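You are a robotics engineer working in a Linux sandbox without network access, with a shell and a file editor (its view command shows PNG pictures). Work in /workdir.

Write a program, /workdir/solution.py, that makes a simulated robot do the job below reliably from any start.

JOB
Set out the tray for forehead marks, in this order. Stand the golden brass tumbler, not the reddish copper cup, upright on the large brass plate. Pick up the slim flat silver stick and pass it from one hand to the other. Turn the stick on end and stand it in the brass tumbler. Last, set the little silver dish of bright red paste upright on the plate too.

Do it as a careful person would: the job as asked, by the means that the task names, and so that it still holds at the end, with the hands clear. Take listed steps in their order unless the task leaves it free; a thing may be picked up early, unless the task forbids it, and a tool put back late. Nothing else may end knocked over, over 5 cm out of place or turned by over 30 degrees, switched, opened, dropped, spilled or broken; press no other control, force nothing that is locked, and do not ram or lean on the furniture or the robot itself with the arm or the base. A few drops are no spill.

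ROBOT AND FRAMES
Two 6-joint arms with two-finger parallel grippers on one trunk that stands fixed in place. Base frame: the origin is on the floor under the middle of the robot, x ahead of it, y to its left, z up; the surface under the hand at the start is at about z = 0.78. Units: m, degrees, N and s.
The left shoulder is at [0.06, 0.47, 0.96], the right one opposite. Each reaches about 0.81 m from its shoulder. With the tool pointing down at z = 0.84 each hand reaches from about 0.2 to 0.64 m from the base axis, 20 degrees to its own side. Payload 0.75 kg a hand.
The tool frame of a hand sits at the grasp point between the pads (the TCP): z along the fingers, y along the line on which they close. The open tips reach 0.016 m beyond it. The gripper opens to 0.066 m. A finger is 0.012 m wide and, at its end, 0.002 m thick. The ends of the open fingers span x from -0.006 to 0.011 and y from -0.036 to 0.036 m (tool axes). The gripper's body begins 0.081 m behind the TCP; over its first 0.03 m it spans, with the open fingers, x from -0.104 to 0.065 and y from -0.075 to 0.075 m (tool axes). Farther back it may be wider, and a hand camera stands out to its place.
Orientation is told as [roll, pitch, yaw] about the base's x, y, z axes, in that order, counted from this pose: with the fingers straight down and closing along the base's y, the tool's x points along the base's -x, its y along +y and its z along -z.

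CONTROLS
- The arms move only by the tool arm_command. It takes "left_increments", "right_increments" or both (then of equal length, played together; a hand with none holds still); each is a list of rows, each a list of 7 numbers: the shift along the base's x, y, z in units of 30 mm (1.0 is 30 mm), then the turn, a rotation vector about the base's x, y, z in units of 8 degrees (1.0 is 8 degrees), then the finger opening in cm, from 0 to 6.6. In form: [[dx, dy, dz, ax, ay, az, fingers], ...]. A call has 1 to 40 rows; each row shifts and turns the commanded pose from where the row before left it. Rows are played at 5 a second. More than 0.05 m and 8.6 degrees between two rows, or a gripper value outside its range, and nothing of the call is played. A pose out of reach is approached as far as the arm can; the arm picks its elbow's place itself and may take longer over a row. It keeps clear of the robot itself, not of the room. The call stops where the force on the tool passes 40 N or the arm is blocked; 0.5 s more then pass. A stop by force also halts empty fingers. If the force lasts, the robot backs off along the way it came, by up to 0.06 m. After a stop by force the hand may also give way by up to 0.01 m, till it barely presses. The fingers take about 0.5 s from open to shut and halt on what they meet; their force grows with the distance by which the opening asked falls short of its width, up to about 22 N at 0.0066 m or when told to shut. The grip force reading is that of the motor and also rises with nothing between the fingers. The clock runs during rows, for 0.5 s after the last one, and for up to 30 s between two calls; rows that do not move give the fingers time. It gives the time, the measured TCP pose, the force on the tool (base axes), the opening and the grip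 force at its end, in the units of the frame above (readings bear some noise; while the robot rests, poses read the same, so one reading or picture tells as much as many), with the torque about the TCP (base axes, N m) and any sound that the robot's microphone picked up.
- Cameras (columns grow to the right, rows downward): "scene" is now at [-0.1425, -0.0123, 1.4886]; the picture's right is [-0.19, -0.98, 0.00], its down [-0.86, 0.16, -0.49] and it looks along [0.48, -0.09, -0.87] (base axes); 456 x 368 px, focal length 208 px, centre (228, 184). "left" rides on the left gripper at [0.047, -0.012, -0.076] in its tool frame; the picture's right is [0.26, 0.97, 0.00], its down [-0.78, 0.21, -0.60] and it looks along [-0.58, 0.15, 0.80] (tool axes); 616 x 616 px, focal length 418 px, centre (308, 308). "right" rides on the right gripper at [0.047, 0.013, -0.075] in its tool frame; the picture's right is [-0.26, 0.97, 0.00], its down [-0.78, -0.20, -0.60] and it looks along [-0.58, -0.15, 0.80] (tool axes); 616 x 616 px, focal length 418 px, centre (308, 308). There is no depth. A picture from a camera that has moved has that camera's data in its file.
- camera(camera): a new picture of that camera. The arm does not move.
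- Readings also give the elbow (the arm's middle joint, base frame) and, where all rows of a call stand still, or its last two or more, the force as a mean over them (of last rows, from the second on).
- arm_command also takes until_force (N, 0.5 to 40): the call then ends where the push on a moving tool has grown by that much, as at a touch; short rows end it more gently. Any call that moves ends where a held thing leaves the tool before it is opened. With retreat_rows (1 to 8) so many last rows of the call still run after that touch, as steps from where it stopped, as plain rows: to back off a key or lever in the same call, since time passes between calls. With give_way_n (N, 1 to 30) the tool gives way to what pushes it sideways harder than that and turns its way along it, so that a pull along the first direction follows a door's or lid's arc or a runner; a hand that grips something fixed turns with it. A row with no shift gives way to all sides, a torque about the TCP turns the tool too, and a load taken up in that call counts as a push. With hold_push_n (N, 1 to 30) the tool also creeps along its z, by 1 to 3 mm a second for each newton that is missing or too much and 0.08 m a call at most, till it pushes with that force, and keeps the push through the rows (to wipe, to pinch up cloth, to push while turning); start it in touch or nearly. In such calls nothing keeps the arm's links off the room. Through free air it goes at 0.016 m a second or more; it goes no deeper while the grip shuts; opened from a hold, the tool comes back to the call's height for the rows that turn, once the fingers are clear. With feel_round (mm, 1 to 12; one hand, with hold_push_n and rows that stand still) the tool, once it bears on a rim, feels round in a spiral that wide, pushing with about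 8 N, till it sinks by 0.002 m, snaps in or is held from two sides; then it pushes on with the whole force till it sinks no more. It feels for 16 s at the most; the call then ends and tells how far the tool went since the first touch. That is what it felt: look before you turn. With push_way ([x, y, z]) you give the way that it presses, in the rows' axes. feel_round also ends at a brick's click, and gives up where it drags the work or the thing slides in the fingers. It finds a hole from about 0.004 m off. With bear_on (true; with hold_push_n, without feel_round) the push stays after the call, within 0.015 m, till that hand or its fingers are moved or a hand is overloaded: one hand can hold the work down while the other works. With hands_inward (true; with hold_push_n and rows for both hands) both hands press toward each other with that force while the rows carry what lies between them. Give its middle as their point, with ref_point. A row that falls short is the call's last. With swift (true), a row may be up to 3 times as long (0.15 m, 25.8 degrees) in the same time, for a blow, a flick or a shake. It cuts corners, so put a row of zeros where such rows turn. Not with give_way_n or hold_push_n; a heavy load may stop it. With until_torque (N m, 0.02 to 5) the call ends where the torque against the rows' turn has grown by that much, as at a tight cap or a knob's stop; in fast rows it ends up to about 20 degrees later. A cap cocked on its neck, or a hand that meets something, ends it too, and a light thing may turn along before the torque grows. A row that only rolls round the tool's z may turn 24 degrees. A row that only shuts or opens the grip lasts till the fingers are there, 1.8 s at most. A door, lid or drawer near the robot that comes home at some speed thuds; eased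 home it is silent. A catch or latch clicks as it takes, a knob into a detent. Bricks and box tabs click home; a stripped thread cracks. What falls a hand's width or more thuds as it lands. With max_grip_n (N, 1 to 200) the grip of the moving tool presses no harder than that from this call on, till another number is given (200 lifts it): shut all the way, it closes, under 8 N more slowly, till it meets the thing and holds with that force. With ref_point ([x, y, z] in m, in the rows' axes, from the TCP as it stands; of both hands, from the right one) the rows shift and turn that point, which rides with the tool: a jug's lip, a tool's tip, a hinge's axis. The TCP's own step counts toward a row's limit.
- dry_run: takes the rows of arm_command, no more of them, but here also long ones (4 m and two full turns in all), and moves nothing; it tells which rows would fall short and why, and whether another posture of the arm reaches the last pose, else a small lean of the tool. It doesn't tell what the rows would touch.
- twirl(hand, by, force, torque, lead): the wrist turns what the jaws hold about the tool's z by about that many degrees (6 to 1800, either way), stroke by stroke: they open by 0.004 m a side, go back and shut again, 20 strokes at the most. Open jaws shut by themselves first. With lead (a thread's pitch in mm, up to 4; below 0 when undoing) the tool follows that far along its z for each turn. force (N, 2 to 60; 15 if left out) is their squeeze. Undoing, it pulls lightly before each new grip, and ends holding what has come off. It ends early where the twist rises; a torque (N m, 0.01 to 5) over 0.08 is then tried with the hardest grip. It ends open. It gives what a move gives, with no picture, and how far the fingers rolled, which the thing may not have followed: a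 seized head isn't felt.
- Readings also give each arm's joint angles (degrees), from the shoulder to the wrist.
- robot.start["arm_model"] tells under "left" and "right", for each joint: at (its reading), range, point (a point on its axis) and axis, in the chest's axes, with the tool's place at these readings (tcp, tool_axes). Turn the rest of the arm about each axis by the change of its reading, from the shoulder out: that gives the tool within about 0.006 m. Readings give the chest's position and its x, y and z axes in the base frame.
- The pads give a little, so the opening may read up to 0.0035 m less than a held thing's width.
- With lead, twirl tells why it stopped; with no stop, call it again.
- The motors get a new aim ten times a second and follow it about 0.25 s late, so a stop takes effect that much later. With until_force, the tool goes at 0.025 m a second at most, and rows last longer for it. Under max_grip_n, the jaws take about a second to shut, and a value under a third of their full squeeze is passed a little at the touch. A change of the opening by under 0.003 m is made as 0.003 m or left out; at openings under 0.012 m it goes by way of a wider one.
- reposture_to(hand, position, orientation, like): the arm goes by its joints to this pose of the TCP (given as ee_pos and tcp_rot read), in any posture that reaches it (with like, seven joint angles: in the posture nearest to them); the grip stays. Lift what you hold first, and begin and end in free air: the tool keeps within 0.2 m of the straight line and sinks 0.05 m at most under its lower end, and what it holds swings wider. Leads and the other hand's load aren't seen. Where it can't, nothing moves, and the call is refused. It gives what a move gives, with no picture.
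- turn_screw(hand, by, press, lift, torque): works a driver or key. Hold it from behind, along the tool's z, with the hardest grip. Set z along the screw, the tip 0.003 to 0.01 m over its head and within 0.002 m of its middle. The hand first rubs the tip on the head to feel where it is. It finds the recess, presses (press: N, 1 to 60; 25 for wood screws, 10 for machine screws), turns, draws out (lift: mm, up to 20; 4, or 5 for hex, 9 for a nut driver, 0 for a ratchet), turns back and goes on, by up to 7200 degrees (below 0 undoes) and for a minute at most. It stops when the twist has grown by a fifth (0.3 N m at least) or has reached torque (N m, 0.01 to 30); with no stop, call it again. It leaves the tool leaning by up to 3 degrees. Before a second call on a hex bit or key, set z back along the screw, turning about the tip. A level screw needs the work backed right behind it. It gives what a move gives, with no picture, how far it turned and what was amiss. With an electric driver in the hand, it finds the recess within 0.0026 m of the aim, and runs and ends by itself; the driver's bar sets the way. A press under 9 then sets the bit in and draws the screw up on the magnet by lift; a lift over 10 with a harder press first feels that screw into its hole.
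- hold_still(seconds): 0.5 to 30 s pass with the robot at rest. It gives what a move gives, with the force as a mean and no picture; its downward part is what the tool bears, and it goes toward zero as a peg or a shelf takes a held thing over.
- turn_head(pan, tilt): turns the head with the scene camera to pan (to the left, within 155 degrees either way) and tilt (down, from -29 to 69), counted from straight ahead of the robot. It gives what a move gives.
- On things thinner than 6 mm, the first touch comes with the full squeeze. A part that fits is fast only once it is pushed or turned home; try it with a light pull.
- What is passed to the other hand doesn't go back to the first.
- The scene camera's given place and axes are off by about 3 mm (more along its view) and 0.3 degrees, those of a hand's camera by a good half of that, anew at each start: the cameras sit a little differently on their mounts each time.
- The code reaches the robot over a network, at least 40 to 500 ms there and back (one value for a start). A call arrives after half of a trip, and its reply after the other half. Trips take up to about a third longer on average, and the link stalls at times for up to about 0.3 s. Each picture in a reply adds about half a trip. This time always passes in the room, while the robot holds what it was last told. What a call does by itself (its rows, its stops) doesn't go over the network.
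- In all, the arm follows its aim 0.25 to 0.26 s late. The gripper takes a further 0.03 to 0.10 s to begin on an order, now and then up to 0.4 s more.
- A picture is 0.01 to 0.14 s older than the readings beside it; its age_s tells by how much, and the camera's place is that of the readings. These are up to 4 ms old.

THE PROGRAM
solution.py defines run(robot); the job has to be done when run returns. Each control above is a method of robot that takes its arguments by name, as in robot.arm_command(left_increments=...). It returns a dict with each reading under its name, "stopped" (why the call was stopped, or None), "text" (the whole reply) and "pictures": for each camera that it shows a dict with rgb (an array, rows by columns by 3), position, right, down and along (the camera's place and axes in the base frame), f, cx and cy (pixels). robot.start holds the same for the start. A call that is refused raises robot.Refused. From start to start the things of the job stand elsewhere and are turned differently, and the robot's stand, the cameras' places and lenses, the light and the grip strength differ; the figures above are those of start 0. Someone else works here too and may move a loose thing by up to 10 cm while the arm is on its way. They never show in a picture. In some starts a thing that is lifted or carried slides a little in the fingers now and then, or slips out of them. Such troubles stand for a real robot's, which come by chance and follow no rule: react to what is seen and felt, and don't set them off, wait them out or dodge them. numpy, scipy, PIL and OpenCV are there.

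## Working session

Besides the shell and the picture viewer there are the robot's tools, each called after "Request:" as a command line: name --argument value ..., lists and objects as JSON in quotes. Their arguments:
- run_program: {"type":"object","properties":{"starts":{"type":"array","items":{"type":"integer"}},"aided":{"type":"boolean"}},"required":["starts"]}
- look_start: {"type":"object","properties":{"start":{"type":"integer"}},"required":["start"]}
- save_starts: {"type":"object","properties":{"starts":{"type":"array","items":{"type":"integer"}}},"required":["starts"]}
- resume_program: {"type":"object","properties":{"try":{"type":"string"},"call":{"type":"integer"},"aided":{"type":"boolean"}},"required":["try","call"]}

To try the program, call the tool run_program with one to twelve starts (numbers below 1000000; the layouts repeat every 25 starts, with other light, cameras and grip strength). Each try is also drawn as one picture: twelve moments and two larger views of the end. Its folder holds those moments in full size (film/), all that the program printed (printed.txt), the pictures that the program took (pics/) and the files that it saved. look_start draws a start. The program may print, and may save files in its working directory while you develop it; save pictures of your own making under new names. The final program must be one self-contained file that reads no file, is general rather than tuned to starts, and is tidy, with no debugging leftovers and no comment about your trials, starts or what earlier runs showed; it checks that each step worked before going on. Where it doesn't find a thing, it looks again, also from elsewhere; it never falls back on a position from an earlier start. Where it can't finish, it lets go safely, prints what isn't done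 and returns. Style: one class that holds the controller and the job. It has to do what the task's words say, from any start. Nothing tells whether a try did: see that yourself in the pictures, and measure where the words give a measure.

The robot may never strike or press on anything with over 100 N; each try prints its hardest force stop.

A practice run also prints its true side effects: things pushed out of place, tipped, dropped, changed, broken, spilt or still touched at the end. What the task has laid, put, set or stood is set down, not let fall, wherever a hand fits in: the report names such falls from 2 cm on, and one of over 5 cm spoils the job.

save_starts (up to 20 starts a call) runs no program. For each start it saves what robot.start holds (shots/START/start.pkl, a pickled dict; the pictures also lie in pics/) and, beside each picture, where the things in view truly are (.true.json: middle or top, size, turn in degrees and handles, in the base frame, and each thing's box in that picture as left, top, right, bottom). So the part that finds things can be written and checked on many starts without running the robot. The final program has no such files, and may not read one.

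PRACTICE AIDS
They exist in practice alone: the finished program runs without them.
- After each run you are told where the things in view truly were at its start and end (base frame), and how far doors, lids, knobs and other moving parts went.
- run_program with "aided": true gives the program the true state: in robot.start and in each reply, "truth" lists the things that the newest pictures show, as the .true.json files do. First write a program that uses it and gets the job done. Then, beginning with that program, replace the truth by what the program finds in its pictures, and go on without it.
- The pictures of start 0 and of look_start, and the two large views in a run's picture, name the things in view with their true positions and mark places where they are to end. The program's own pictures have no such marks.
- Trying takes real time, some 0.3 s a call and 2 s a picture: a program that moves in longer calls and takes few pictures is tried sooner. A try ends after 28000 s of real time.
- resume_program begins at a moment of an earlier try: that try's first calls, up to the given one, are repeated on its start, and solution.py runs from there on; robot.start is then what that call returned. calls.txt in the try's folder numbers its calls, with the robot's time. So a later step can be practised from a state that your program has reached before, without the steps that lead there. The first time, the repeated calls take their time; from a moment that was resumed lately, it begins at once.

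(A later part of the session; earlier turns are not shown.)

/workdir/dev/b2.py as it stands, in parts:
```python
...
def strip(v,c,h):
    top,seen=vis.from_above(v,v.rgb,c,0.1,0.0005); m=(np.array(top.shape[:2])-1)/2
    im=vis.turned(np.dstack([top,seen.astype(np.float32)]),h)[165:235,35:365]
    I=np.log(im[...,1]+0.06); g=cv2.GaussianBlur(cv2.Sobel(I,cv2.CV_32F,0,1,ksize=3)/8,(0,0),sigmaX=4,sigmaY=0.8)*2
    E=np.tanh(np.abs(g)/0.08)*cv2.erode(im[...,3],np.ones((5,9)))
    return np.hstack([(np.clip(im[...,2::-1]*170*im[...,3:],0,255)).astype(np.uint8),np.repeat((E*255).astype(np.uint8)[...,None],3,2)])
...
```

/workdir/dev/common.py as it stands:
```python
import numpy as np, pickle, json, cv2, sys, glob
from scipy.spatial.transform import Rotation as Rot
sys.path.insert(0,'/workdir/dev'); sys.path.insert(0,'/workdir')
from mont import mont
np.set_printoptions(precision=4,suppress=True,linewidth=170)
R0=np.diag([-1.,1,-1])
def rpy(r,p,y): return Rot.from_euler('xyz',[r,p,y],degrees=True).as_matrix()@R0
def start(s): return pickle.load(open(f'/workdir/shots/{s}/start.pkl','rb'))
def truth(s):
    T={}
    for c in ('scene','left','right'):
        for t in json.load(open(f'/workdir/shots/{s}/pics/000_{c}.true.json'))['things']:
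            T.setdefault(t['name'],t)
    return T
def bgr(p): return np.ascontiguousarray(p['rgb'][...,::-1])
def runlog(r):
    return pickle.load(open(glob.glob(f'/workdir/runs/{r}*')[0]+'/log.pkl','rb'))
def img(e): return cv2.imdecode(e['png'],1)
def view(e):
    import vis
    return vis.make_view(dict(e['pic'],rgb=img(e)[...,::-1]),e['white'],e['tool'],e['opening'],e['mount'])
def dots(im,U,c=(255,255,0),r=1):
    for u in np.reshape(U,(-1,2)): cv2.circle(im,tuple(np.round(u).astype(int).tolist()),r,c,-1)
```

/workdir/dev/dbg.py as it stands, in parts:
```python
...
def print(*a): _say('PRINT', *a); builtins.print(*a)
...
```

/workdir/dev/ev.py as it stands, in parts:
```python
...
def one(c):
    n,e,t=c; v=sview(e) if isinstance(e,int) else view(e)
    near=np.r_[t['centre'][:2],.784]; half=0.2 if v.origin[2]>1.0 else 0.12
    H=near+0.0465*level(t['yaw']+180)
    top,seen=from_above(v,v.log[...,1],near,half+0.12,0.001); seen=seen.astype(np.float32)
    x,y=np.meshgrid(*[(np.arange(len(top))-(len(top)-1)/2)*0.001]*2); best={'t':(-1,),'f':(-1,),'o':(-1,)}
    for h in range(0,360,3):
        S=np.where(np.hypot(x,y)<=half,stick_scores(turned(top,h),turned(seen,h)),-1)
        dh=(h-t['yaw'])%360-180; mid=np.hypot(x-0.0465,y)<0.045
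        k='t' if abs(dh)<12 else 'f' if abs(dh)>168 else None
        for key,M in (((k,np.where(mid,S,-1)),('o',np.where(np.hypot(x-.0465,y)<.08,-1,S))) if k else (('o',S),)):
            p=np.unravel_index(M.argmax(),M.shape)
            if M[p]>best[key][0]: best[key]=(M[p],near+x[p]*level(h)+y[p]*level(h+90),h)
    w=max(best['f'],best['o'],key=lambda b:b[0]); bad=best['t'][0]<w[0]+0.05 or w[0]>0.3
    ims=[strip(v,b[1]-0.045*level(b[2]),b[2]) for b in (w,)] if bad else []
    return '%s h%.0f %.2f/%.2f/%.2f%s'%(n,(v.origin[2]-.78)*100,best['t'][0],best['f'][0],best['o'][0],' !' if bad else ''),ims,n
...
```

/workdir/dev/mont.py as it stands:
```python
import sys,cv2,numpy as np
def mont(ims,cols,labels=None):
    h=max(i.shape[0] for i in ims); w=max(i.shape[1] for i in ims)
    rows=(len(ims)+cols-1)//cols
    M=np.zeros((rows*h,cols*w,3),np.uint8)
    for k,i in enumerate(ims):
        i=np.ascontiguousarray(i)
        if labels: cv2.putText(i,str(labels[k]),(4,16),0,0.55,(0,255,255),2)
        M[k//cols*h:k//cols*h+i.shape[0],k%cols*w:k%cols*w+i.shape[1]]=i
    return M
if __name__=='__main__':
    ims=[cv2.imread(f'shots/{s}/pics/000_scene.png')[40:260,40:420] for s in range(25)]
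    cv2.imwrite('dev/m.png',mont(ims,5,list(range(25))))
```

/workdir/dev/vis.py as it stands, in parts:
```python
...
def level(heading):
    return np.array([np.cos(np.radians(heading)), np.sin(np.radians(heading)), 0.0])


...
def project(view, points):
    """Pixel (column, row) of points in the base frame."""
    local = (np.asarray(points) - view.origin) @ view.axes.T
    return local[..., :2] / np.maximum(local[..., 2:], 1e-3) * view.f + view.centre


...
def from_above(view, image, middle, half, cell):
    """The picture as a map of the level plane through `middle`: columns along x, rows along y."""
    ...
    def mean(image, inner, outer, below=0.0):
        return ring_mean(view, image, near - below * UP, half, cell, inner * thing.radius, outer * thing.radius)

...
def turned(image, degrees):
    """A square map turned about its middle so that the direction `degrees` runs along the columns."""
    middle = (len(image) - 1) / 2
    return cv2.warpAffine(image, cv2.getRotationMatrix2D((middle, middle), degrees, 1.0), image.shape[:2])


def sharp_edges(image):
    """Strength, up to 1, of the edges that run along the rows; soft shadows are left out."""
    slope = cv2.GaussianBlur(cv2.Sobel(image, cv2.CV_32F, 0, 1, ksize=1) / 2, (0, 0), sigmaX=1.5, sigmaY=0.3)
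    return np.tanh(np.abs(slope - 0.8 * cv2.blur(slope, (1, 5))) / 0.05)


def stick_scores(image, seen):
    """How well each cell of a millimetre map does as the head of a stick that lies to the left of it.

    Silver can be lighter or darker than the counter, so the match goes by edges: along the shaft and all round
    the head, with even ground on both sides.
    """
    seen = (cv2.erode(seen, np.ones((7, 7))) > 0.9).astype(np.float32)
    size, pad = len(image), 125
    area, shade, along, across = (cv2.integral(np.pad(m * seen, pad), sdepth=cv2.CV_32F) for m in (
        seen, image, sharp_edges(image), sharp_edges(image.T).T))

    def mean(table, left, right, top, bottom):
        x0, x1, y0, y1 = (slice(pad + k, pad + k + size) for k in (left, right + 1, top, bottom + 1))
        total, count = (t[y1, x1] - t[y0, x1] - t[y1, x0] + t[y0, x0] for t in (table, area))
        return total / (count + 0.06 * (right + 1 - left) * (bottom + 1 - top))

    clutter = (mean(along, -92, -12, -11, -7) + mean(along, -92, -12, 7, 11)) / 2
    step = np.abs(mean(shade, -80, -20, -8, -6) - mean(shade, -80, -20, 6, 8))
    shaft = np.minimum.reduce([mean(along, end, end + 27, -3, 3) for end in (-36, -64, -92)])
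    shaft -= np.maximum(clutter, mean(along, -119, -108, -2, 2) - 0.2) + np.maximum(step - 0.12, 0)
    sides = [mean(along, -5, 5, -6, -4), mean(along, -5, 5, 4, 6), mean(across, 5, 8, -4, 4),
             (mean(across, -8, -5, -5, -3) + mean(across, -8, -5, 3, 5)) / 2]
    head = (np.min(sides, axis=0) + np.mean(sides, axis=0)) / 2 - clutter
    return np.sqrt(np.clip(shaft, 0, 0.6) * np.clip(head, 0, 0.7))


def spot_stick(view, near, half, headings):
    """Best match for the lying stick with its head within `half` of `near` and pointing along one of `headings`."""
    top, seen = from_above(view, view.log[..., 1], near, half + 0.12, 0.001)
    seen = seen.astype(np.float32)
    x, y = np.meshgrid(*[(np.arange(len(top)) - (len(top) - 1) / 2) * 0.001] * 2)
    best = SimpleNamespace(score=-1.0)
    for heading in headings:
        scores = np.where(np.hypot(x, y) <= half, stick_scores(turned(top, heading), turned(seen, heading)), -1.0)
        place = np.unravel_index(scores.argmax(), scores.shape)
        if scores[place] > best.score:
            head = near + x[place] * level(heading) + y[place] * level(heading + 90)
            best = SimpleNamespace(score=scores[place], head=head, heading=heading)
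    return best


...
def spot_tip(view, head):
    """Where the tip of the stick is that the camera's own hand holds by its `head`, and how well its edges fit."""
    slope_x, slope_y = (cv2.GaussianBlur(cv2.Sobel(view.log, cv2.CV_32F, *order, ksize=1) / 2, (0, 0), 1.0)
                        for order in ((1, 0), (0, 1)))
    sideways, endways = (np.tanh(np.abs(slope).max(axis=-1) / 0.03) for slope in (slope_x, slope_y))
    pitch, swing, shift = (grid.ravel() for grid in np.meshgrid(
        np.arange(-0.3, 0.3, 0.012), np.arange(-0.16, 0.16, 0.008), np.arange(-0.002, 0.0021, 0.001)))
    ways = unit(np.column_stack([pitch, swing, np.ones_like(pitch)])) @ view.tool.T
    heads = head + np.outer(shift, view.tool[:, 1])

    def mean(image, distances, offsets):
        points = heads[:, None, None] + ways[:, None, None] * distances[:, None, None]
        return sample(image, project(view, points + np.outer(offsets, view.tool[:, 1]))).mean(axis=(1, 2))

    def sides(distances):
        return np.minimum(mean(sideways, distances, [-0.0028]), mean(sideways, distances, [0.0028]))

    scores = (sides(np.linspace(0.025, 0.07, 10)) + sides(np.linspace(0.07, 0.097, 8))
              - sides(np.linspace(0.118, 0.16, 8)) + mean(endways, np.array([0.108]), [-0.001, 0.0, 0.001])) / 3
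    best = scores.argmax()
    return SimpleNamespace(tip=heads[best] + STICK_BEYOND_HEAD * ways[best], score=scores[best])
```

Request:
run_program --starts '[2,5,7,8,9,10]' --aided true

```text
start 2: the program ran to its end; ended at 302 s after 192 calls; force stops 0; side effects: none; picture: runs/007_start2/film.png
truly, at the start (base frame, m): brass tumbler middle [0.382, 0.294, 0.826], turned 36.0 degrees; brass offering plate middle [0.424, 0.014, 0.792], turned -2.0 degrees; silver tilak stick middle [0.361, -0.149, 0.784], turned -13.0 degrees; kumkum paste dish middle [0.477, -0.196, 0.786], turned 175.0 degrees; white tube rack middle [0.617, 0.425, 0.9], turned -88.0 degrees; copper cup middle [0.64, 0.0, 0.818], turned -90.0 degrees; sponge middle [0.65, -0.18, 0.796]; shallow white basket middle [0.617, 0.425, 0.953], turned -88.0 degrees; soap paste dish middle [0.61, 0.222, 0.787], turned -90.0 degrees; steel water jug middle [0.65, 0.12, 0.843], turned -90.0 degrees
truly, at the end (base frame, m): brass tumbler middle [0.395, 0.036, 0.831], turned 35.0 degrees; brass offering plate middle [0.423, 0.012, 0.792], turned -3.0 degrees; silver tilak stick middle [0.389, 0.046, 0.842], turned -56.0 degrees; kumkum paste dish middle [0.458, -0.012, 0.791], turned 174.0 degrees; white tube rack middle [0.617, 0.425, 0.9], turned -88.0 degrees; shallow white basket middle [0.617, 0.425, 0.953], turned -88.0 degrees; soap paste dish middle [0.61, 0.222, 0.787], turned -90.0 degrees
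truly, parts that move: top right drawer unit drawer slides from 0 (shut) to 470 (open) mm: 0 at the start, 0 to 0 on the way, 0 at the end; second right drawer unit drawer slides from 0 (shut) to 470 (open) mm: 0 at the start, 0 to 0 on the way, 0 at the end; casket lid turns from 0 (shut) to 105 (open) degrees: -0 at the start, -0 to -0 on the way, -0 at the end
Setback: the stick is not where it was

start 5: the program ran to its end; ended at 560 s after 390 calls; force stops 0; side effects: none; picture: runs/007_start5/film.png
truly, at the start (base frame, m): brass tumbler middle [0.412, 0.273, 0.826], turned 53.0 degrees; brass offering plate middle [0.343, 0.058, 0.792], turned 85.0 degrees; silver tilak stick middle [0.313, -0.12, 0.784], turned -22.0 degrees; kumkum paste dish middle [0.472, -0.228, 0.786], turned -95.0 degrees; white tube rack middle [0.568, 0.425, 0.9], turned -88.0 degrees; soap paste dish middle [0.56, 0.222, 0.787], turned -90.0 degrees; steel water jug middle [0.6, 0.12, 0.843], turned -90.0 degrees; shallow white basket middle [0.568, 0.425, 0.953], turned -88.0 degrees; copper cup middle [0.59, 0.0, 0.818], turned -90.0 degrees; sponge middle [0.6, -0.18, 0.796]
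truly, at the end (base frame, m): brass tumbler middle [0.321, 0.088, 0.831], turned 52.0 degrees; brass offering plate middle [0.343, 0.058, 0.792], turned 85.0 degrees; silver tilak stick middle [0.3, -0.175, 0.784], turned -91.0 degrees; kumkum paste dish middle [0.472, -0.228, 0.786], turned -95.0 degrees; white tube rack middle [0.568, 0.425, 0.9], turned -88.0 degrees; shallow white basket middle [0.568, 0.425, 0.953], turned -88.0 degrees; soap paste dish middle [0.56, 0.222, 0.787], turned -90.0 degrees; steel water jug middle [0.6, 0.12, 0.843], turned -90.0 degrees; sponge middle [0.6, -0.18, 0.796]
truly, parts that move: top right drawer unit drawer slides from 0 (shut) to 470 (open) mm: 0 at the start, 0 to 0 on the way, 0 at the end; casket lid turns from 0 (shut) to 105 (open) degrees: -0 at the start, -0 to -0 on the way, -0 at the end; second right drawer unit drawer slides from 0 (shut) to 470 (open) mm: 0 at the start, 0 to 0 on the way, 0 at the end
Setback: the stick has met the tumbler's rim
Setback: the stick has met the tumbler's rim
Setback: the stick is not where it was
Setback: the stick has met the tumbler's rim
Not done: place_stick

start 7: the program ran to its end; ended at 750 s after 468 calls; force stops 0; side effects: none; picture: runs/007_start7/film.png
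truly, at the start (base frame, m): brass tumbler middle [0.343, 0.147, 0.826], turned -170.0 degrees; brass offering plate middle [0.395, -0.04, 0.792], turned -179.0 degrees; silver tilak stick middle [0.312, -0.239, 0.784], turned 105.0 degrees; kumkum paste dish middle [0.49, -0.287, 0.786], turned 58.0 degrees; steel water jug middle [0.6, 0.07, 0.843], turned -90.0 degrees; soap paste dish middle [0.56, 0.172, 0.787], turned -90.0 degrees; copper cup middle [0.59, -0.05, 0.818], turned -90.0 degrees; white tube rack middle [0.568, 0.375, 0.9], turned -88.0 degrees; sponge middle [0.6, -0.23, 0.796]; shallow white basket middle [0.568, 0.375, 0.953], turned -88.0 degrees
truly, at the end (base frame, m): brass tumbler middle [0.403, 0.026, 0.831], turned 176.0 degrees; brass offering plate middle [0.413, -0.013, 0.792], turned 166.0 degrees; silver tilak stick middle [0.291, -0.178, 0.784], turned -90.0 degrees; kumkum paste dish middle [0.49, -0.287, 0.786], turned 58.0 degrees; white tube rack middle [0.568, 0.375, 0.9], turned -88.0 degrees; shallow white basket middle [0.568, 0.375, 0.953], turned -88.0 degrees; soap paste dish middle [0.56, 0.172, 0.787], turned -90.0 degrees; sponge middle [0.6, -0.23, 0.796]; steel water jug middle [0.6, 0.07, 0.843], turned -90.0 degrees
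truly, parts that move: top right drawer unit drawer slides from 0 (shut) to 470 (open) mm: 0 at the start, 0 to 0 on the way, 0 at the end; second right drawer unit drawer slides from 0 (shut) to 470 (open) mm: 0 at the start, 0 to 0 on the way, 0 at the end; casket lid turns from 0 (shut) to 105 (open) degrees: -0 at the start, -0 to -0 on the way, -0 at the end; alcove light switch rocker turns from -7 (shut) to 7 (open) degrees: 7 at the start, 7 to 7 on the way, 7 at the end
Setback: the stick has met the tumbler's rim
Setback: the stick has met the tumbler's rim
Setback: the stick has met the tumbler's rim
Setback: the stick has met the tumbler's rim
Not done: place_stick

start 8: the program ran to its end; ended at 764 s after 498 calls; force stops 0; side effects: none; picture: runs/007_start8/film.png
truly, at the start (base frame, m): brass tumbler middle [0.357, 0.193, 0.826], turned 77.0 degrees; brass offering plate middle [0.368, 0.015, 0.792], turned 177.0 degrees; silver tilak stick middle [0.34, -0.192, 0.784], turned -29.0 degrees; kumkum paste dish middle [0.491, -0.204, 0.786], turned 97.0 degrees; steel water jug middle [0.6, 0.12, 0.843], turned -90.0 degrees; soap paste dish middle [0.56, 0.222, 0.787], turned -90.0 degrees; white tube rack middle [0.567, 0.425, 0.9], turned -88.0 degrees
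truly, at the end (base frame, m): brass tumbler middle [0.387, 0.097, 0.831], turned 60.0 degrees; brass offering plate middle [0.388, 0.06, 0.792], turned 155.0 degrees; silver tilak stick middle [0.299, -0.181, 0.784], turned -90.0 degrees; kumkum paste dish middle [0.491, -0.204, 0.786], turned 97.0 degrees; white tube rack middle [0.567, 0.425, 0.9], turned -88.0 degrees; shallow white basket middle [0.567, 0.425, 0.953], turned -88.0 degrees; soap paste dish middle [0.56, 0.222, 0.787], turned -90.0 degrees; sponge middle [0.6, -0.18, 0.796]; steel water jug middle [0.6, 0.12, 0.843], turned -90.0 degrees
truly, parts that move: top right drawer unit drawer slides from 0 (shut) to 470 (open) mm: 0 at the start, 0 to 0 on the way, 0 at the end; second right drawer unit drawer slides from 0 (shut) to 470 (open) mm: 0 at the start, 0 to 0 on the way, 0 at the end; casket lid turns from 0 (shut) to 105 (open) degrees: -0 at the start, -0 to -0 on the way, -0 at the end
Setback: the stick has met the tumbler's rim
Setback: the stick has met the tumbler's rim
Setback: the stick has met the tumbler's rim
Setback: the stick has met the tumbler's rim
Not done: place_stick

start 9: the program ran to its end; ended at 506 s after 276 calls; force stops 0; side effects: tilak stick went back to the first hand; picture: runs/007_start9/film.png
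truly, at the start (base frame, m): brass tumbler middle [0.459, 0.359, 0.826], turned 94.0 degrees; brass offering plate middle [0.45, 0.05, 0.792], turned -90.0 degrees; silver tilak stick middle [0.458, -0.186, 0.784], turned 115.0 degrees; kumkum paste dish middle [0.538, -0.176, 0.786], turned 105.0 degrees; steel water jug middle [0.65, 0.17, 0.843], turned -90.0 degrees; soap paste dish middle [0.61, 0.272, 0.787], turned -90.0 degrees; copper cup middle [0.64, 0.05, 0.818], turned -90.0 degrees
truly, at the end (base frame, m): brass tumbler middle [0.424, 0.078, 0.831], turned 95.0 degrees; brass offering plate middle [0.45, 0.05, 0.792], turned -90.0 degrees; silver tilak stick middle [0.302, -0.164, 0.784], turned -89.0 degrees; kumkum paste dish middle [0.538, -0.176, 0.786], turned 105.0 degrees; white tube rack middle [0.617, 0.475, 0.9], turned -88.0 degrees; shallow white basket middle [0.617, 0.475, 0.953], turned -88.0 degrees
truly, parts that move: top right drawer unit drawer slides from 0 (shut) to 470 (open) mm: 0 at the start, 0 to 0 on the way, 0 at the end; second right drawer unit drawer slides from 0 (shut) to 470 (open) mm: 0 at the start, 0 to 0 on the way, 0 at the end; casket lid turns from 0 (shut) to 105 (open) degrees: -0 at the start, -0 to -0 on the way, -0 at the end
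Setback: the stick has met the tumbler's rim
Setback: the stick has met the tumbler's rim
Setback: the fingers did not get the stick
Setback: the stick is not where it was
Not done: place_stick

start 10: the program ran to its end; ended at 772 s after 446 calls; force stops 0; side effects: none; picture: runs/007_start10/film.png
truly, at the start (base frame, m): brass tumbler middle [0.361, 0.217, 0.826], turned 109.0 degrees; brass offering plate middle [0.345, 0.009, 0.792], turned 167.0 degrees; silver tilak stick middle [0.315, -0.206, 0.784], turned 85.0 degrees; kumkum paste dish middle [0.486, -0.237, 0.786], turned -23.0 degrees; steel water jug middle [0.6, 0.12, 0.843], turned -90.0 degrees; sponge middle [0.6, -0.18, 0.796]; copper cup middle [0.59, 0.0, 0.818], turned -90.0 degrees; soap paste dish middle [0.56, 0.222, 0.787], turned -90.0 degrees; white tube rack middle [0.567, 0.425, 0.9], turned -88.0 degrees
truly, at the end (base frame, m): brass tumbler middle [0.311, 0.096, 0.831], turned 110.0 degrees; brass offering plate middle [0.344, 0.055, 0.792], turned 171.0 degrees; silver tilak stick middle [0.299, -0.168, 0.784], turned -90.0 degrees; kumkum paste dish middle [0.486, -0.237, 0.786], turned -23.0 degrees; white tube rack middle [0.567, 0.425, 0.9], turned -88.0 degrees; shallow white basket middle [0.567, 0.425, 0.953], turned -88.0 degrees; soap paste dish middle [0.56, 0.222, 0.787], turned -90.0 degrees; sponge middle [0.6, -0.18, 0.796]; steel water jug middle [0.6, 0.12, 0.843], turned -90.0 degrees
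truly, parts that move: top right drawer unit drawer slides from 0 (shut) to 470 (open) mm: 0 at the start, 0 to 0 on the way, 0 at the end; casket lid turns from 0 (shut) to 105 (open) degrees: -0 at the start, -0 to -0 on the way, -0 at the end
Setback: the stick has met the tumbler's rim
Setback: the stick has met the tumbler's rim
Setback: the stick has met the tumbler's rim
Setback: the stick has met the tumbler's rim
Not done: place_stick
```

```bash
cd /workdir
for s in 5 8 9; do grep -m1 -B14 "PRINT Setback: the stick has met" runs/007_start$s/dbg.txt | cut -c1-150 | sed 's/  */ /g'; echo; done
```

```text
 fit_round tumbler {centre=[0.32 0.0838 0.8849] lean=[ 0.009 -0.0022] support=0.938 shown=1.000}
#98 147 l move<stand_stick 4 [ -2.3 0.2 -16.9] -> [310.9 94.7 999.4] w10.8 g 32.9 F [9.5, -15.0, 3.4] 
#99 148 l touch_down<stand_stick 2 [ 0.1 -0.2 -2.5] -> [310.9 94.5 997.9] w10.8 g 32.9 F [9.2, -13.6, 3.6] 
#100 149 l touch_down<stand_stick 2 [ 0.1 -0.2 -2.5] -> [310.9 94.2 995.4] w10.8 g 32.9 F [8.2, -12.2, 3.8] 
#101 150 l touch_down<stand_stick 2 [ 0.1 -0.2 -2.5] -> [311.2 94. 994.2] w10.8 g 33.3 F [8.5, -10.6, 2.4] 
#102 151 l touch_down<stand_stick 2 [ 0.1 -0.2 -2.5] -> [310.9 93.8 992. ] w10.8 g 32.9 F [7.7, -10.9, 3.3] 
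#103 152 l touch_down<stand_stick 2 [ 0.1 -0.2 -2.5] -> [310.9 94.4 989.8] w10.8 g 32.8 F [7.9, -10.9, 4.0] 
#104 153 l touch_down<stand_stick 2 [ 0.1 -0.2 -2.5] -> [311.2 94. 989.3] w10.8 g 33.2 F [4.2, -5.9, 1.8] 
#105 154 l touch_down<stand_stick 2 [ 0.1 -0.2 -2.5] -> [310.9 94. 987.5] w10.8 g 32.9 F [5.5, -8.8, 4.5] 
#106 155 l touch_down<stand_stick 2 [ 0.1 -0.2 -2.5] -> [310.6 94.2 985.6] w10.8 g 33.0 F [6.7, -8.2, 4.1] 
#107 156 l touch_down<stand_stick 2 [ 0.1 -0.2 -2.5] -> [310.6 94.1 983.6] w10.8 g 32.9 F [4.8, -7.9, 3.3] 
#108 157 l touch_down<stand_stick 2 [ 0.1 -0.2 -2.5] -> [310.8 93.9 982.6] w10.8 g 32.4 F [4.3, -6.5, 4.7] 
#109 158 l touch_down<stand_stick 2 [ 0.1 -0.2 -2.5] -> [311.1 93.4 982.5] w10.8 g 33.0 F [1.0, -1.6, 3.1] 
#110 158 l touch_down<stand_stick 1 [-0.2 0.3 3.8] -> [310.9 93.7 982.4] w10.8 g 33.4 F [-5.5, 6.6, -4.3] 
PRINT Setback: the stick has met the tumbler's rim

 fit_round tumbler {centre=[0.3536 0.0541 0.8818] lean=[0.036 0.013] support=0.948 shown=1.000}
#90 146 l move<stand_stick 2 [2.3 4.4 5.8] -> [ 352.3 61.4 1015.5] w11.0 g 22.9 F [12.2, -17.7, 1.3] 
 PIC 23 left stand_stick<place_stick
 spot_tip {tip=[0.3478 0.0619 0.9115] score=0.907}
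 spot_round tumbler ([0.3536 0.0541 0.8818], 1.476)
 fit_round tumbler {centre=[0.3536 0.0543 0.8821] lean=[0.0316 0.0086] support=0.948 shown=1.000}
#92 148 l move<stand_stick 4 [ -0.5 2.3 -17.7] -> [351.8 66.3 998.8] w11.0 g 23.4 F [13.4, -20.1, 4.1] 
#93 150 l touch_down<stand_stick 2 [ 0.1 -0.2 -2.5] -> [352.3 66. 998.3] w11.0 g 23.4 F [13.3, -18.2, 4.6] 
#94 151 l touch_down<stand_stick 2 [ 0.1 -0.2 -2.5] -> [352.4 66.3 995.8] w11.0 g 23.1 F [13.1, -17.5, 3.2] 
#95 152 l touch_down<stand_stick 2 [ 0.1 -0.2 -2.5] -> [351.8 66.7 993. ] w11.0 g 22.7 F [13.1, -19.8, 4.4] 
#96 153 l touch_down<stand_stick 2 [ 0.1 -0.2 -2.5] -> [351.8 67.1 990.2] w11.0 g 23.5 F [13.8, -19.1, 3.5] 
#97 154 l touch_down<stand_stick 2 [ 0.1 -0.2 -2.5] -> [352.1 66.9 989.2] w11.0 g 22.9 F [11.7, -15.5, 3.5] 
#98 156 l touch_down<stand_stick 2 [ 0.1 -0.2 -2.5] -> [352.5 66.4 988.7] w11.0 g 23.3 F [10.5, -16.7, 4.0] 
#99 157 l touch_down<stand_stick 1 [-0.1 0.3 3.4] -> [352.3 66.7 988.7] w11.0 g 23.0 F [4.1, -5.6, -3.0] 
PRINT Setback: the stick has met the tumbler's rim

 spot_round tumbler ([0.429 0.0876 0.8768], 1.486)
 fit_round tumbler {centre=[0.4261 0.0883 0.881 ] lean=[0.0412 0.0015] support=0.958 shown=1.000}
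#87 147 l move<stand_stick 2 [-0.9 9.6 3.5] -> [ 417.9 101.5 1011.6] w10.9 g 33.3 F [18.7, -20.7, 7.0] 
 PIC 23 left stand_stick<place_stick
 spot_tip {tip=[0.423 0.0954 0.9108] score=0.807}
 spot_round tumbler ([0.4241 0.0883 0.881 ], 1.483)
 fit_round tumbler {centre=[0.4257 0.0891 0.8812] lean=[0.0497 0.0012] support=0.948 shown=1.000}
#89 150 l move<stand_stick 4 [ -0.7 2.4 -17.8] -> [417.1 104.5 994.8] w10.9 g 32.7 F [19.4, -19.6, 4.7] 
#90 151 l touch_down<stand_stick 2 [ 0.2 -0.3 -2.5] -> [417.1 104.6 993.3] w10.9 g 32.7 F [17.4, -18.3, 5.0] 
#91 152 l touch_down<stand_stick 2 [ 0.2 -0.3 -2.5] -> [417.1 104.7 990.7] w10.9 g 32.8 F [17.3, -18.4, 4.5] 
#92 153 l touch_down<stand_stick 2 [ 0.2 -0.3 -2.5] -> [417. 104.7 989.2] w10.9 g 33.0 F [15.0, -15.9, 4.3] 
#93 154 l touch_down<stand_stick 2 [ 0.2 -0.3 -2.5] -> [417. 104.9 988.1] w10.9 g 32.3 F [13.7, -14.6, 4.4] 
#94 155 l touch_down<stand_stick 2 [ 0.2 -0.3 -2.5] -> [417.8 104.2 987.7] w10.9 g 33.0 F [12.9, -13.2, 4.8] 
#95 156 l touch_down<stand_stick 1 [-0.3 0.4 4.4] -> [417.4 104.7 987.7] w10.9 g 32.8 F [0.7, -2.1, -4.9] 
PRINT Setback: the stick has met the tumbler's rim
```

```bash
cd /workdir && cat > dev/td.py <<'E'
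# td.py run : last steps of every touch_down (gain mm / Fz)
import sys,glob,re,numpy as np
for d in sorted(glob.glob('/workdir/runs/'+sys.argv[1]+'*')):
    seq=[];prev={};who=None
    for l in open(d+'/dbg.txt'):
        m=re.match(r'#\d+ \d+ (\w) (\S+) (\d+) .*-> \[(.*?)\].* F \[(.*?)\]',l)
        if not m: continue
        z=float(m[4].split()[2]); F=float(m[5].split(',')[2])
        if m[2].startswith('touch_down') and m[3]=='2': seq.append('%.1f/%.0f'%(prev[m[1]]-z,F)); who=m[2][11:]
        elif seq:
            if len(sys.argv)<3 or who.startswith(tuple(sys.argv[2:])): print(d.split('start')[-1],m[1],who,len(seq),'z%.0f'%prev[m[1]],' '.join(seq[-5:]))
            seq=[]
        prev[m[1]]=z
E
python3 dev/td.py 007 set_on place_dish; python3 dev/td.py 007_start2 stand pick;  python3 dev/td.py 007_start9 pick; for s in 2 5 9; do grep -B3 "PRINT Setback: the stick is not\|PRINT Setback: the fingers" runs/007_start$s/dbg.txt | cut -c1-130 | sed 's/  */ /g'; done
```

```text
10 l set_on_plate 8 z875 2.9/6 1.9/6 1.4/8 0.3/11 -0.2/15
2 l set_on_plate 7 z874 2.9/5 2.7/5 2.2/6 0.1/8 -0.1/12
2 r place_dish 6 z799 2.2/4 2.5/4 0.8/5 0.2/8 0.0/11
2 r set_on_plate 9 z803 1.9/5 1.2/5 2.2/7 0.1/7 0.1/9
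5 l set_on_plate 7 z878 2.9/4 1.1/5 2.7/7 0.1/8 0.0/12
7 l set_on_plate 7 z873 2.4/6 1.9/6 2.6/4 0.3/6 0.4/8
8 l set_on_plate 7 z874 2.8/6 1.8/4 2.9/5 0.1/8 0.2/8
9 l set_on_plate 6 z874 2.4/5 2.8/6 2.5/6 0.8/9 0.1/10
2 r pick_stick 6 z797 1.7/6 3.6/6 1.7/7 1.3/8 0.0/13
2 l stand_stick 14 z963 1.8/3 2.7/3 1.9/4 1.5/5 2.3/4
2 l stand_stick 13 z892 1.1/6 2.3/6 2.4/6 1.4/11 0.0/10
9 r pick_stick 6 z796 1.8/5 3.2/6 2.1/7 0.0/12 0.1/15
9 r pick_stick 6 z796 1.6/5 2.2/6 2.6/6 1.0/9 0.0/16
9 r pick_stick 6 z796 1.7/6 2.9/6 2.7/7 0.2/14 0.1/19
#49 81 r move<pick_stick 2 [-5.7 -0.7 -2. ] -> [ 366.6 -156.1 825.4] w29.9 g 0.1 F [1.9, 1.8, 3.5] 
 PIC 14 right pick_stick<place_stick
 spot_stick {score=0.061 head=[ 0.3064 -0.1397 0.784 ] heading=156}
PRINT Setback: the stick is not where it was
#267 398 r move<pick_stick 2 [ -1.3 -2.6 -11. ] -> [ 303.1 -195.1 824.8] w30.5 g 0.0 F [2.1, 1.9, 6.2] 
 PIC 51 right pick_stick<place_stick
 spot_stick {score=0.038 head=[ 0.3169 -0.1565 0.784 ] heading=94}
PRINT Setback: the stick is not where it was
 spot_stick {score=0.405 head=[ 0.3041 -0.1162 0.7839] heading=92}
#247 419 r grip<take 4 [0. 0. 0.] -> [ 303.3 -161.3 796. ] w17.2 g 33.4 F [-5.6, -4.1, 12.0] 
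#248 422 r grip<take 4 [0. 0. 0.] -> [ 302.3 -161.1 796.5] w24.4 g 0.1 F [3.4, 4.7, 1.3] 
PRINT Setback: the fingers did not get the stick
--
#272 499 r move<pick_stick 18 [-42.5 165.8 3.6] -> [ 177.4 -115.3 892.7] w50.2 g 0.0 F [-2.9, -12.4, 0.2] 
 PIC 58 right pick_stick<place_stick
 spot_stick {score=0.247 head=[ 0.1993 -0.0456 0.784 ] heading=89}
PRINT Setback: the stick is not where it was
```

```bash
cd /workdir/dev && cat > sq.py <<'E'
# sq.py run fn : fits of one function with the truth
from common import *
name={'spot_stick':'stick'}.get(sys.argv[2],sys.argv[3] if len(sys.argv)>3 else '')
for d in sorted(glob.glob('/workdir/runs/'+sys.argv[1]+'*')):
    L=pickle.load(open(d+'/log.pkl','rb')); out=[]
    for i,e in enumerate(L):
        for n,a,r in e.get('fits',[]):
            if n!=sys.argv[2]: continue
            t=[t for t in (e['truth'] or []) if 'stick' in t['name']]
            s='%d:%s%.2f'%(i,'S' if e['who'].startswith('look_ar') else '',r.score)
            if n=='spot_stick' and t:
                t=t[0]; H=np.array(t['centre'])[:2]+0.0465*np.array([np.cos(np.radians(t['yaw']+180)),np.sin(np.radians(t['yaw']+180))])
                dist=np.linalg.norm(r.head[:2]-H); dh=(r.heading-t['yaw'])%360-180
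                if dist>0.035 or abs(dh)>12: s+='(off %.0fmm %.0fdeg)'%(dist*1e3,dh)
            elif n=='spot_stick': s+='(?)'
            if n=='spot_tip':
                s+=str(np.round((r.tip-a[0])@e['tool'][1]*1e3)[:2].astype(int))
            out.append(s)
    print(d.split('start')[-1],' '.join(out))
E
python3 sq.py 007 spot_stick; python3 sq.py 007 spot_head;  python3 sq.py 007 spot_tip; python3 - <<'E'
from common import *
print([k for k in runlog('007_start2')[20]['readings'] if 'force' in k])
E
```

```text
10 13:S0.46 14:0.42 15:0.31 16:0.35 25:S0.50 26:0.32 27:0.35 28:0.45 37:S0.44 38:S0.29(off 185mm -7deg) 39:S0.37 40:S0.48 41:0.36 42:0.35 43:0.48 52:S0.47 53:0.31 54:0.38 55:0.44
2 12:S0.47 13:0.43 14:0.06(off 102mm -12deg) 16:S0.45 17:0.44 18:0.43 19:0.39
5 12:S0.43 13:S0.31(off 364mm 134deg) 14:S0.41 15:S0.50 16:0.45 17:0.48 18:0.44 28:S0.43 29:S0.33(off 277mm 23deg) 30:S0.37 31:S0.44 32:0.39 33:0.42 34:0.48 44:S0.41 45:S0.35(off 275mm 23deg) 46:S0.33 47:S0.43 48:S0.36 49:S0.24(off 384mm 95deg) 50:0.32 51:0.04(off 53mm 6deg) 53:S0.43 54:S0.49 55:0.31 56:0.34 57:0.38
7 12:S0.54 13:0.47 14:0.38 15:0.32 25:S0.52 26:0.47 27:0.42 28:0.48 38:S0.48 39:0.40 40:0.37 41:0.41 51:S0.49 52:0.42 53:0.42 54:0.42
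8 12:S0.53 13:0.48 14:0.42 15:0.41 25:S0.44 26:S0.32(off 212mm 2deg) 27:S0.44 28:0.38 29:0.38 30:0.43 40:S0.47 41:0.40 42:0.38 43:0.47 53:S0.48 54:0.39 55:0.36 56:0.41
9 12:S0.47 13:0.45 14:0.41 15:0.38 25:S0.39 26:S0.33(off 208mm 0deg) 27:S0.36(off 125mm -4deg) 28:S0.41 29:S0.38(off 246mm -180deg) 30:S0.32(off 319mm 20deg) 31:0.27 32:0.28 33:0.32 43:S0.44 44:0.30 45:0.35 46:0.40 48:S0.35(off 134mm -87deg) 49:S0.32(off 325mm -3deg) 50:S0.37(off 201mm 1deg) 51:S0.32(off 46mm -91deg) 52:S0.36(off 248mm -179deg) 53:S0.33(off 322mm 21deg) 54:0.30(off 153mm 1deg) 55:0.30(off 55mm -92deg) 56:0.29(off 122mm -2deg) 57:0.28(off 53mm -89deg) 58:0.25(off 125mm -2deg)
10 17:0.77 18:0.74 19:0.70 20:0.46 21:0.44 29:0.77 30:0.75 31:0.76 32:0.57 33:0.51 44:0.81 45:0.74 46:0.75 47:0.56 48:0.52 56:0.82 57:0.76 58:0.75 59:0.56 60:0.51
2 20:0.77 21:0.73 22:0.70 23:0.57 24:0.53
5 19:0.75 20:0.78 21:0.78 22:0.62 23:0.56 35:0.77 36:0.76 37:0.76 38:0.58 39:0.55 58:0.77 59:0.77 60:0.76 61:0.55 62:0.55
7 16:0.76 17:0.77 18:0.72 19:0.61 20:0.55 29:0.79 30:0.74 31:0.70 32:0.56 33:0.53 42:0.80 43:0.77 44:0.72 45:0.58 46:0.54 55:0.80 56:0.79 57:0.74 58:0.58 59:0.54
8 16:0.78 17:0.76 18:0.74 19:0.61 20:0.58 31:0.80 32:0.76 33:0.74 34:0.63 35:0.59 44:0.79 45:0.76 46:0.76 47:0.63 48:0.58 57:0.80 58:0.76 59:0.77 60:0.66 61:0.60
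9 16:0.66 17:0.70 18:0.67 19:0.59 20:0.41 34:0.61 35:0.70 36:0.72 37:0.61 38:0.47
10 22:0.84[-4  2] 23:0.88[4 1] 34:0.86[0 1] 35:0.91[5 0] 49:0.83[1 2] 50:0.90[7 1] 61:0.81[0 2] 62:0.92[0 2]
2 25:0.90[ 4 -3] 26:0.86[ 20 -15] 27:0.84[4 1]
5 24:0.79[1 0] 25:0.85[ 8 -2] 26:0.91[10 -1] 40:0.78[-2  0] 41:0.86[ 2 -2] 42:0.87[ 4 -2] 63:0.76[-1 -1] 64:0.86[ 7 -4] 65:0.88[ 5 -3]
7 21:0.91[7 0] 22:0.84[10 -1] 23:0.84[ 7 -1] 34:0.89[ 1 -2] 35:0.78[ 2 -2] 36:0.88[ 1 -1] 47:0.86[ 2 -2] 48:0.85[ 6 -2] 49:0.86[ 2 -2] 60:0.87[ 4 -2] 61:0.83[ 4 -2] 62:0.82[14 -3]
8 21:0.77[ 2 -2] 22:0.91[ 7 -3] 23:0.91[10 -4] 36:0.78[ 4 -1] 37:0.89[10 -3] 38:0.89[ 5 -2] 49:0.81[ 4 -1] 50:0.90[10 -2] 51:0.87[11 -3] 62:0.78[2 0] 63:0.89[4 0] 64:0.88[10  0]
9 21:0.79[-1 -2] 22:0.85[ 0 -1] 23:0.81[ 0 -1] 39:0.83[ 1 -3] 40:0.83[ 5 -1] 41:0.82[13 -2]
['left_force', 'left_grasp_force', 'right_force', 'right_grasp_force']
```

```bash
cd /workdir/dev && cat > st.py <<'E'
# st.py run:idx,... strips at the logged spot_stick result
from common import *
from vis import *
from b2 import strip
ims=[];lab=[]
for a in sys.argv[1:]:
    r,ix=a.split(':'); L=runlog(r)
    for i in ix.split(','):
        e=L[int(i)]; f=[f[2] for f in e['fits'] if f[0]=='spot_stick'][0]
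        ims.append(strip(view(e),f.head-0.045*level(f.heading),f.heading)); lab.append('%s:%s %.2f'%(r.split('start')[-1],i,f.score))
cv2.imwrite('m.png',mont(ims,2,lab))
E
python3 st.py 007_start9:25,26,27,29,30,31,32,48,49,50,51,54,55 007_start5:13,29,55 007_start10:15,26 && echo ok
```

```text
ok
```

View /workdir/dev/m.png

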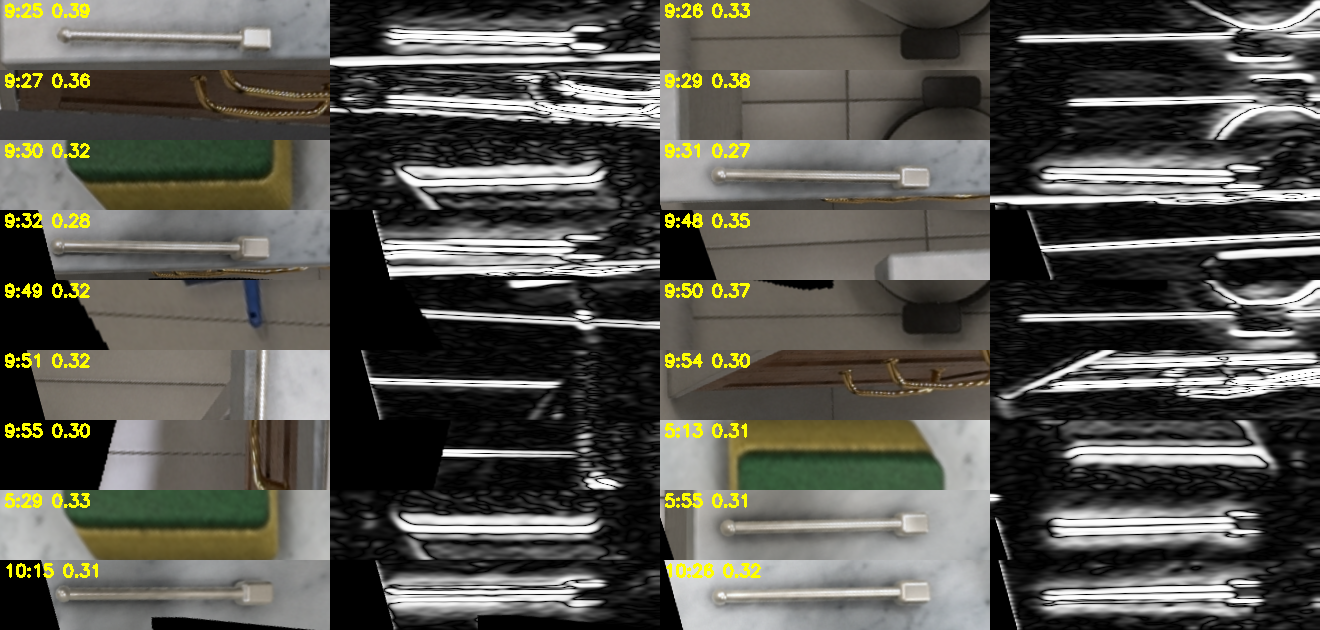

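```bash
cd /workdir/dev && python3 - <<'E'
s=open('vis.py').read()
s=s.replace('def stick_scores(image, seen):','def stick_scores(image, grey, seen):')
s=s.replace('''    area, shade, along, across = (cv2.integral(np.pad(m * seen, pad), sdepth=cv2.CV_32F) for m in (
        seen, image, sharp_edges(image), sharp_edges(image.T).T))''','''    area, shade, silver, along, across = (cv2.integral(np.pad(m * seen, pad), sdepth=cv2.CV_32F) for m in (
        seen, image, grey, sharp_edges(image), sharp_edges(image.T).T))''')
a=s.index("    clutter = (mean"); b=s.index("def spot_stick")
s=s[:a]+'''    quiet, busy = np.sort([mean(along, -92, -12, -11, -7), mean(along, -92, -12, 7, 11)], axis=0)
    clutter = 0.7 * quiet + 0.3 * busy
    dim, core, light = mean(shade, -80, -20, -8, -6), mean(shade, -80, -20, -1, 1), mean(shade, -80, -20, 6, 8)
    shaft = np.minimum.reduce([mean(along, end, end + 27, -3, 3) for end in (-36, -64, -92)])
    shaft -= np.maximum(clutter, mean(along, -119, -108, -2, 2) - 0.2) + np.maximum(np.abs(light - dim) - 0.12, 0)
    shaft += np.clip(core - (dim + light) / 2, -0.15, 0.15)
    sides = [mean(along, -5, 5, -6, -4), mean(along, -5, 5, 4, 6), mean(across, 5, 8, -4, 4),
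             (mean(across, -8, -5, -5, -3) + mean(across, -8, -5, 3, 5)) / 2]
    head = (np.min(sides, axis=0) + np.mean(sides, axis=0)) / 2 - clutter
    return np.sqrt(np.clip(shaft, 0, 0.7) * np.clip(head, 0, 0.7)) * (0.5 + 0.5 * mean(silver, -92, 5, -3, 3))


'''+s[b:]
s=s.replace('''    top, seen = from_above(view, view.log[..., 1], near, half + 0.12, 0.001)
    seen = seen.astype(np.float32)
''','''    top, seen = from_above(view, np.dstack([view.log[..., 1], view.grey]), near, half + 0.12, 0.001)
    top = np.dstack([top, seen]).astype(np.float32)
''').replace("stick_scores(turned(top, heading), turned(seen, heading))","stick_scores(*cv2.split(turned(top, heading)))")
open('vis.py','w').write(s)
s=open('ev.py').read()
s=s.replace("top,seen=from_above(v,v.log[...,1],near,half+0.12,0.001); seen=seen.astype(np.float32)","top,seen=from_above(v,np.dstack([v.log[...,1],v.grey]),near,half+0.12,0.001); top=np.dstack([top,seen]).astype(np.float32)").replace("stick_scores(turned(top,h),turned(seen,h))","stick_scores(*cv2.split(turned(top,h)))")
open('ev.py','w').write(s)
E
cat > re_st.py <<'E'
# re_st.py run : redo logged spot_stick calls with the present code
from common import *
import vis
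from multiprocessing import Pool
cv2.setNumThreads(1)
def one(c):
    n,e,a=c; r=vis.spot_stick(view(e),*a); t=[t for t in (e['truth'] or []) if 'stick' in t['name']]
    kind='S' if e['who'].startswith('look_ar') else 'H' if a[1]>0.05 else 'L'
    if not t: return kind+'?',r.score,n
    t=t[0]; H=np.array(t['centre'])+0.0465*vis.level(t['yaw']+180)
    ok=np.linalg.norm((r.head-H)[:2])<0.035 and abs((r.heading-t['yaw'])%360-180)<12
    return kind+('+' if ok else '-'),r.score,n
C=[]
for r in sys.argv[1:]:
  for d in sorted(glob.glob('/workdir/runs/'+r+'*')):
    for i,e in enumerate(pickle.load(open(d+'/log.pkl','rb'))):
        for n,a,_ in e.get('fits',[]):
            if n=='spot_stick': C.append((d.split('start')[-1]+':%d'%i,e,a))
with Pool(2) as p: R=p.map(one,C)
for k in sorted({r[0] for r in R}):
    L=sorted([r for r in R if r[0]==k],key=lambda r:r[1],reverse=k[1]!='+')
    print(k,len(L),'median %.2f'%L[len(L)//2][1],' '.join('%.2f(%s)'%(r[1],r[2]) for r in L[:7]))
E
time python3 re_st.py 007; python3 - <<'E'
from common import *
for s in range(25):
    T=truth(s); p=T['brass offering plate']['centre']; sp=T.get('sponge',{}).get('centre',[np.nan]*3); d=T['kumkum paste dish']['centre']
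    print(s,np.round(p[:2],2),np.round(np.subtract(p,sp)[:2],2),np.round(np.subtract(d,p)[:2],2),end=' | ')
E
```

```text
H+ 21 median 0.45 0.36(5:55) 0.36(10:53) 0.37(5:50) 0.39(10:26) 0.40(9:31) 0.41(9:44) 0.41(10:41)
H- 5 median 0.26 0.27(9:54) 0.26(9:55) 0.26(9:58) 0.26(9:56) 0.22(9:57)
L+ 38 median 0.45 0.37(7:15) 0.37(10:15) 0.38(5:56) 0.39(10:16) 0.40(10:27) 0.40(10:42) 0.40(9:32)
L- 2 median 0.05 0.10(2:14) 0.05(5:51)
S+ 36 median 0.49 0.35(9:51) 0.41(5:46) 0.42(5:48) 0.43(9:48) 0.43(5:30) 0.44(9:29) 0.44(10:39)
S- 13 median 0.27 0.34(9:52) 0.31(9:50) 0.29(9:27) 0.28(9:26) 0.27(9:30) 0.27(8:26) 0.27(5:29)
0 [0.32 0.03] [-0.23  0.21] [ 0.11 -0.3 ] | 1 [0.4  0.05] [-0.2   0.18] [ 0.1 -0.2] | 2 [0.42 0.01] [-0.23  0.19] [ 0.05 -0.21] | 3 [0.3  0.03] [-0.25  0.16] [ 0.09 -0.19] | 4 [0.4 0. ] [-0.2   0.18] [ 0.07 -0.19] | 5 [0.34 0.06] [-0.26  0.24] [ 0.13 -0.29] | 6 [0.35 0.05] [-0.2   0.18] [ 0.04 -0.23] | 7 [ 0.4  -0.04] [-0.2   0.19] [ 0.09 -0.25] | 8 [0.37 0.02] [nan nan] [ 0.12 -0.22] | 9 [0.45 0.05] [nan nan] [ 0.09 -0.23] | 10 [0.34 0.01] [-0.26  0.19] [ 0.14 -0.25] | 11 [ 0.4  -0.05] [-0.2   0.18] [ 0.08 -0.27] | 12 [0.4 0. ] [-0.2   0.18] [ 0.03 -0.2 ] | 13 [0.45 0.  ] [nan nan] [ 0.05 -0.21] | 14 [0.35 0.05] [-0.2   0.18] [ 0.03 -0.19] | 15 [0.35 0.  ] [-0.2   0.18] [ 0.07 -0.26] | 16 [0.4  0.05] [-0.2   0.18] [ 0.09 -0.18] | 17 [ 0.34 -0.04] [nan nan] [ 0.16 -0.2 ] | 18 [0.45 0.  ] [nan nan] [ 0.04 -0.26] | 19 [0.35 0.05] [-0.2   0.18] [ 0.09 -0.21] | 20 [0.39 0.  ] [-0.21  0.18] [ 0.01 -0.22] | 21 [0.42 0.04] [nan nan] [ 0.02 -0.16] | 22 [0.38 0.03] [-0.22  0.21] [-0.01 -0.22] | 23 [ 0.43 -0.04] [nan nan] [ 0.12 -0.18] | 24 [0.35 0.04] [-0.25  0.17] [ 0.15 -0.22] | 
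real	2m56.963s
user	5m8.471s
sys	0m42.603s
```

```bash
cd /workdir/dev && python3 - <<'E'
s=open('vis.py').read()
s=s.replace("cv2.Sobel(view.log, cv2.CV_32F, *order, ksize=1) / 2, (0, 0), 1.0)","cv2.Sobel(view.rgb[..., 2], cv2.CV_32F, *order, ksize=1) / 2, (0, 0), 1.0)")
s=s.replace("(np.tanh(np.abs(slope).max(axis=-1) / 0.03) for slope","(np.tanh(np.abs(slope) / 0.025) for slope")
open('vis.py','w').write(s)
E
cat > re_tip.py <<'E'
from common import *
import vis
ims=[];lab=[]
for d in sorted(glob.glob('/workdir/runs/'+sys.argv[1]+'*')):
    out=[];last=0
    for i,e in enumerate(pickle.load(open(d+'/log.pkl','rb'))):
        for n,a,_ in e.get('fits',[]):
            if n!='spot_tip': continue
            v=view(e); r=vis.spot_tip(v,*a); o=np.round((r.tip-a[0])@e['tool'][1]*1e3)[:2].astype(int)
            out.append(('| ' if i>last+1 else '')+'%d,%d(%.1f)'%(*o,r.score)); 
            if len(out)<=2 or '-a' in sys.argv:
                im=img(e); dots(im,vis.project(v,np.array([a[0],r.tip])),(0,255,0),2); ims.append(im[70:290,220:400]); lab.append(d.split('start')[-1]+':%d'%i)
            last=i
    print(d.split('start')[-1],' '.join(out))
cv2.imwrite('m.png',mont(ims,6,lab))
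E
python3 re_tip.py 007
```

```text
10 | -5,2(0.8) -2,1(0.9) | 0,1(0.9) 0,1(0.9) | 1,2(0.8) 2,2(0.9) | -1,2(0.8) 1,1(0.9)
2 | 4,-3(0.9) 4,-1(0.9) 4,-2(0.9)
5 | 1,0(0.8) 2,0(0.9) 4,0(0.9) | -2,0(0.8) -4,2(0.8) -4,0(0.9) | -1,-1(0.8) -1,1(0.8) -1,-1(0.8)
7 | 7,-1(0.9) 7,-1(0.9) 7,-1(1.0) | 1,-2(0.9) 1,-1(0.9) 0,-1(0.9) | 2,-2(0.9) 2,-2(0.9) 2,-2(0.9) | 4,-2(0.9) 4,-2(0.9) 4,-2(0.9)
8 | 2,-2(0.8) 2,-2(0.9) 2,-2(0.9) | 4,-1(0.8) 4,-2(0.9) 5,-2(0.9) | 4,-1(0.8) 4,-2(0.9) 4,-1(0.9) | 2,0(0.8) 2,-1(0.9) 2,-1(0.9)
9 | -1,-2(0.7) 0,-1(0.9) 0,-1(0.9) | 1,-3(0.8) 5,-1(0.9) 5,-1(0.9)
```

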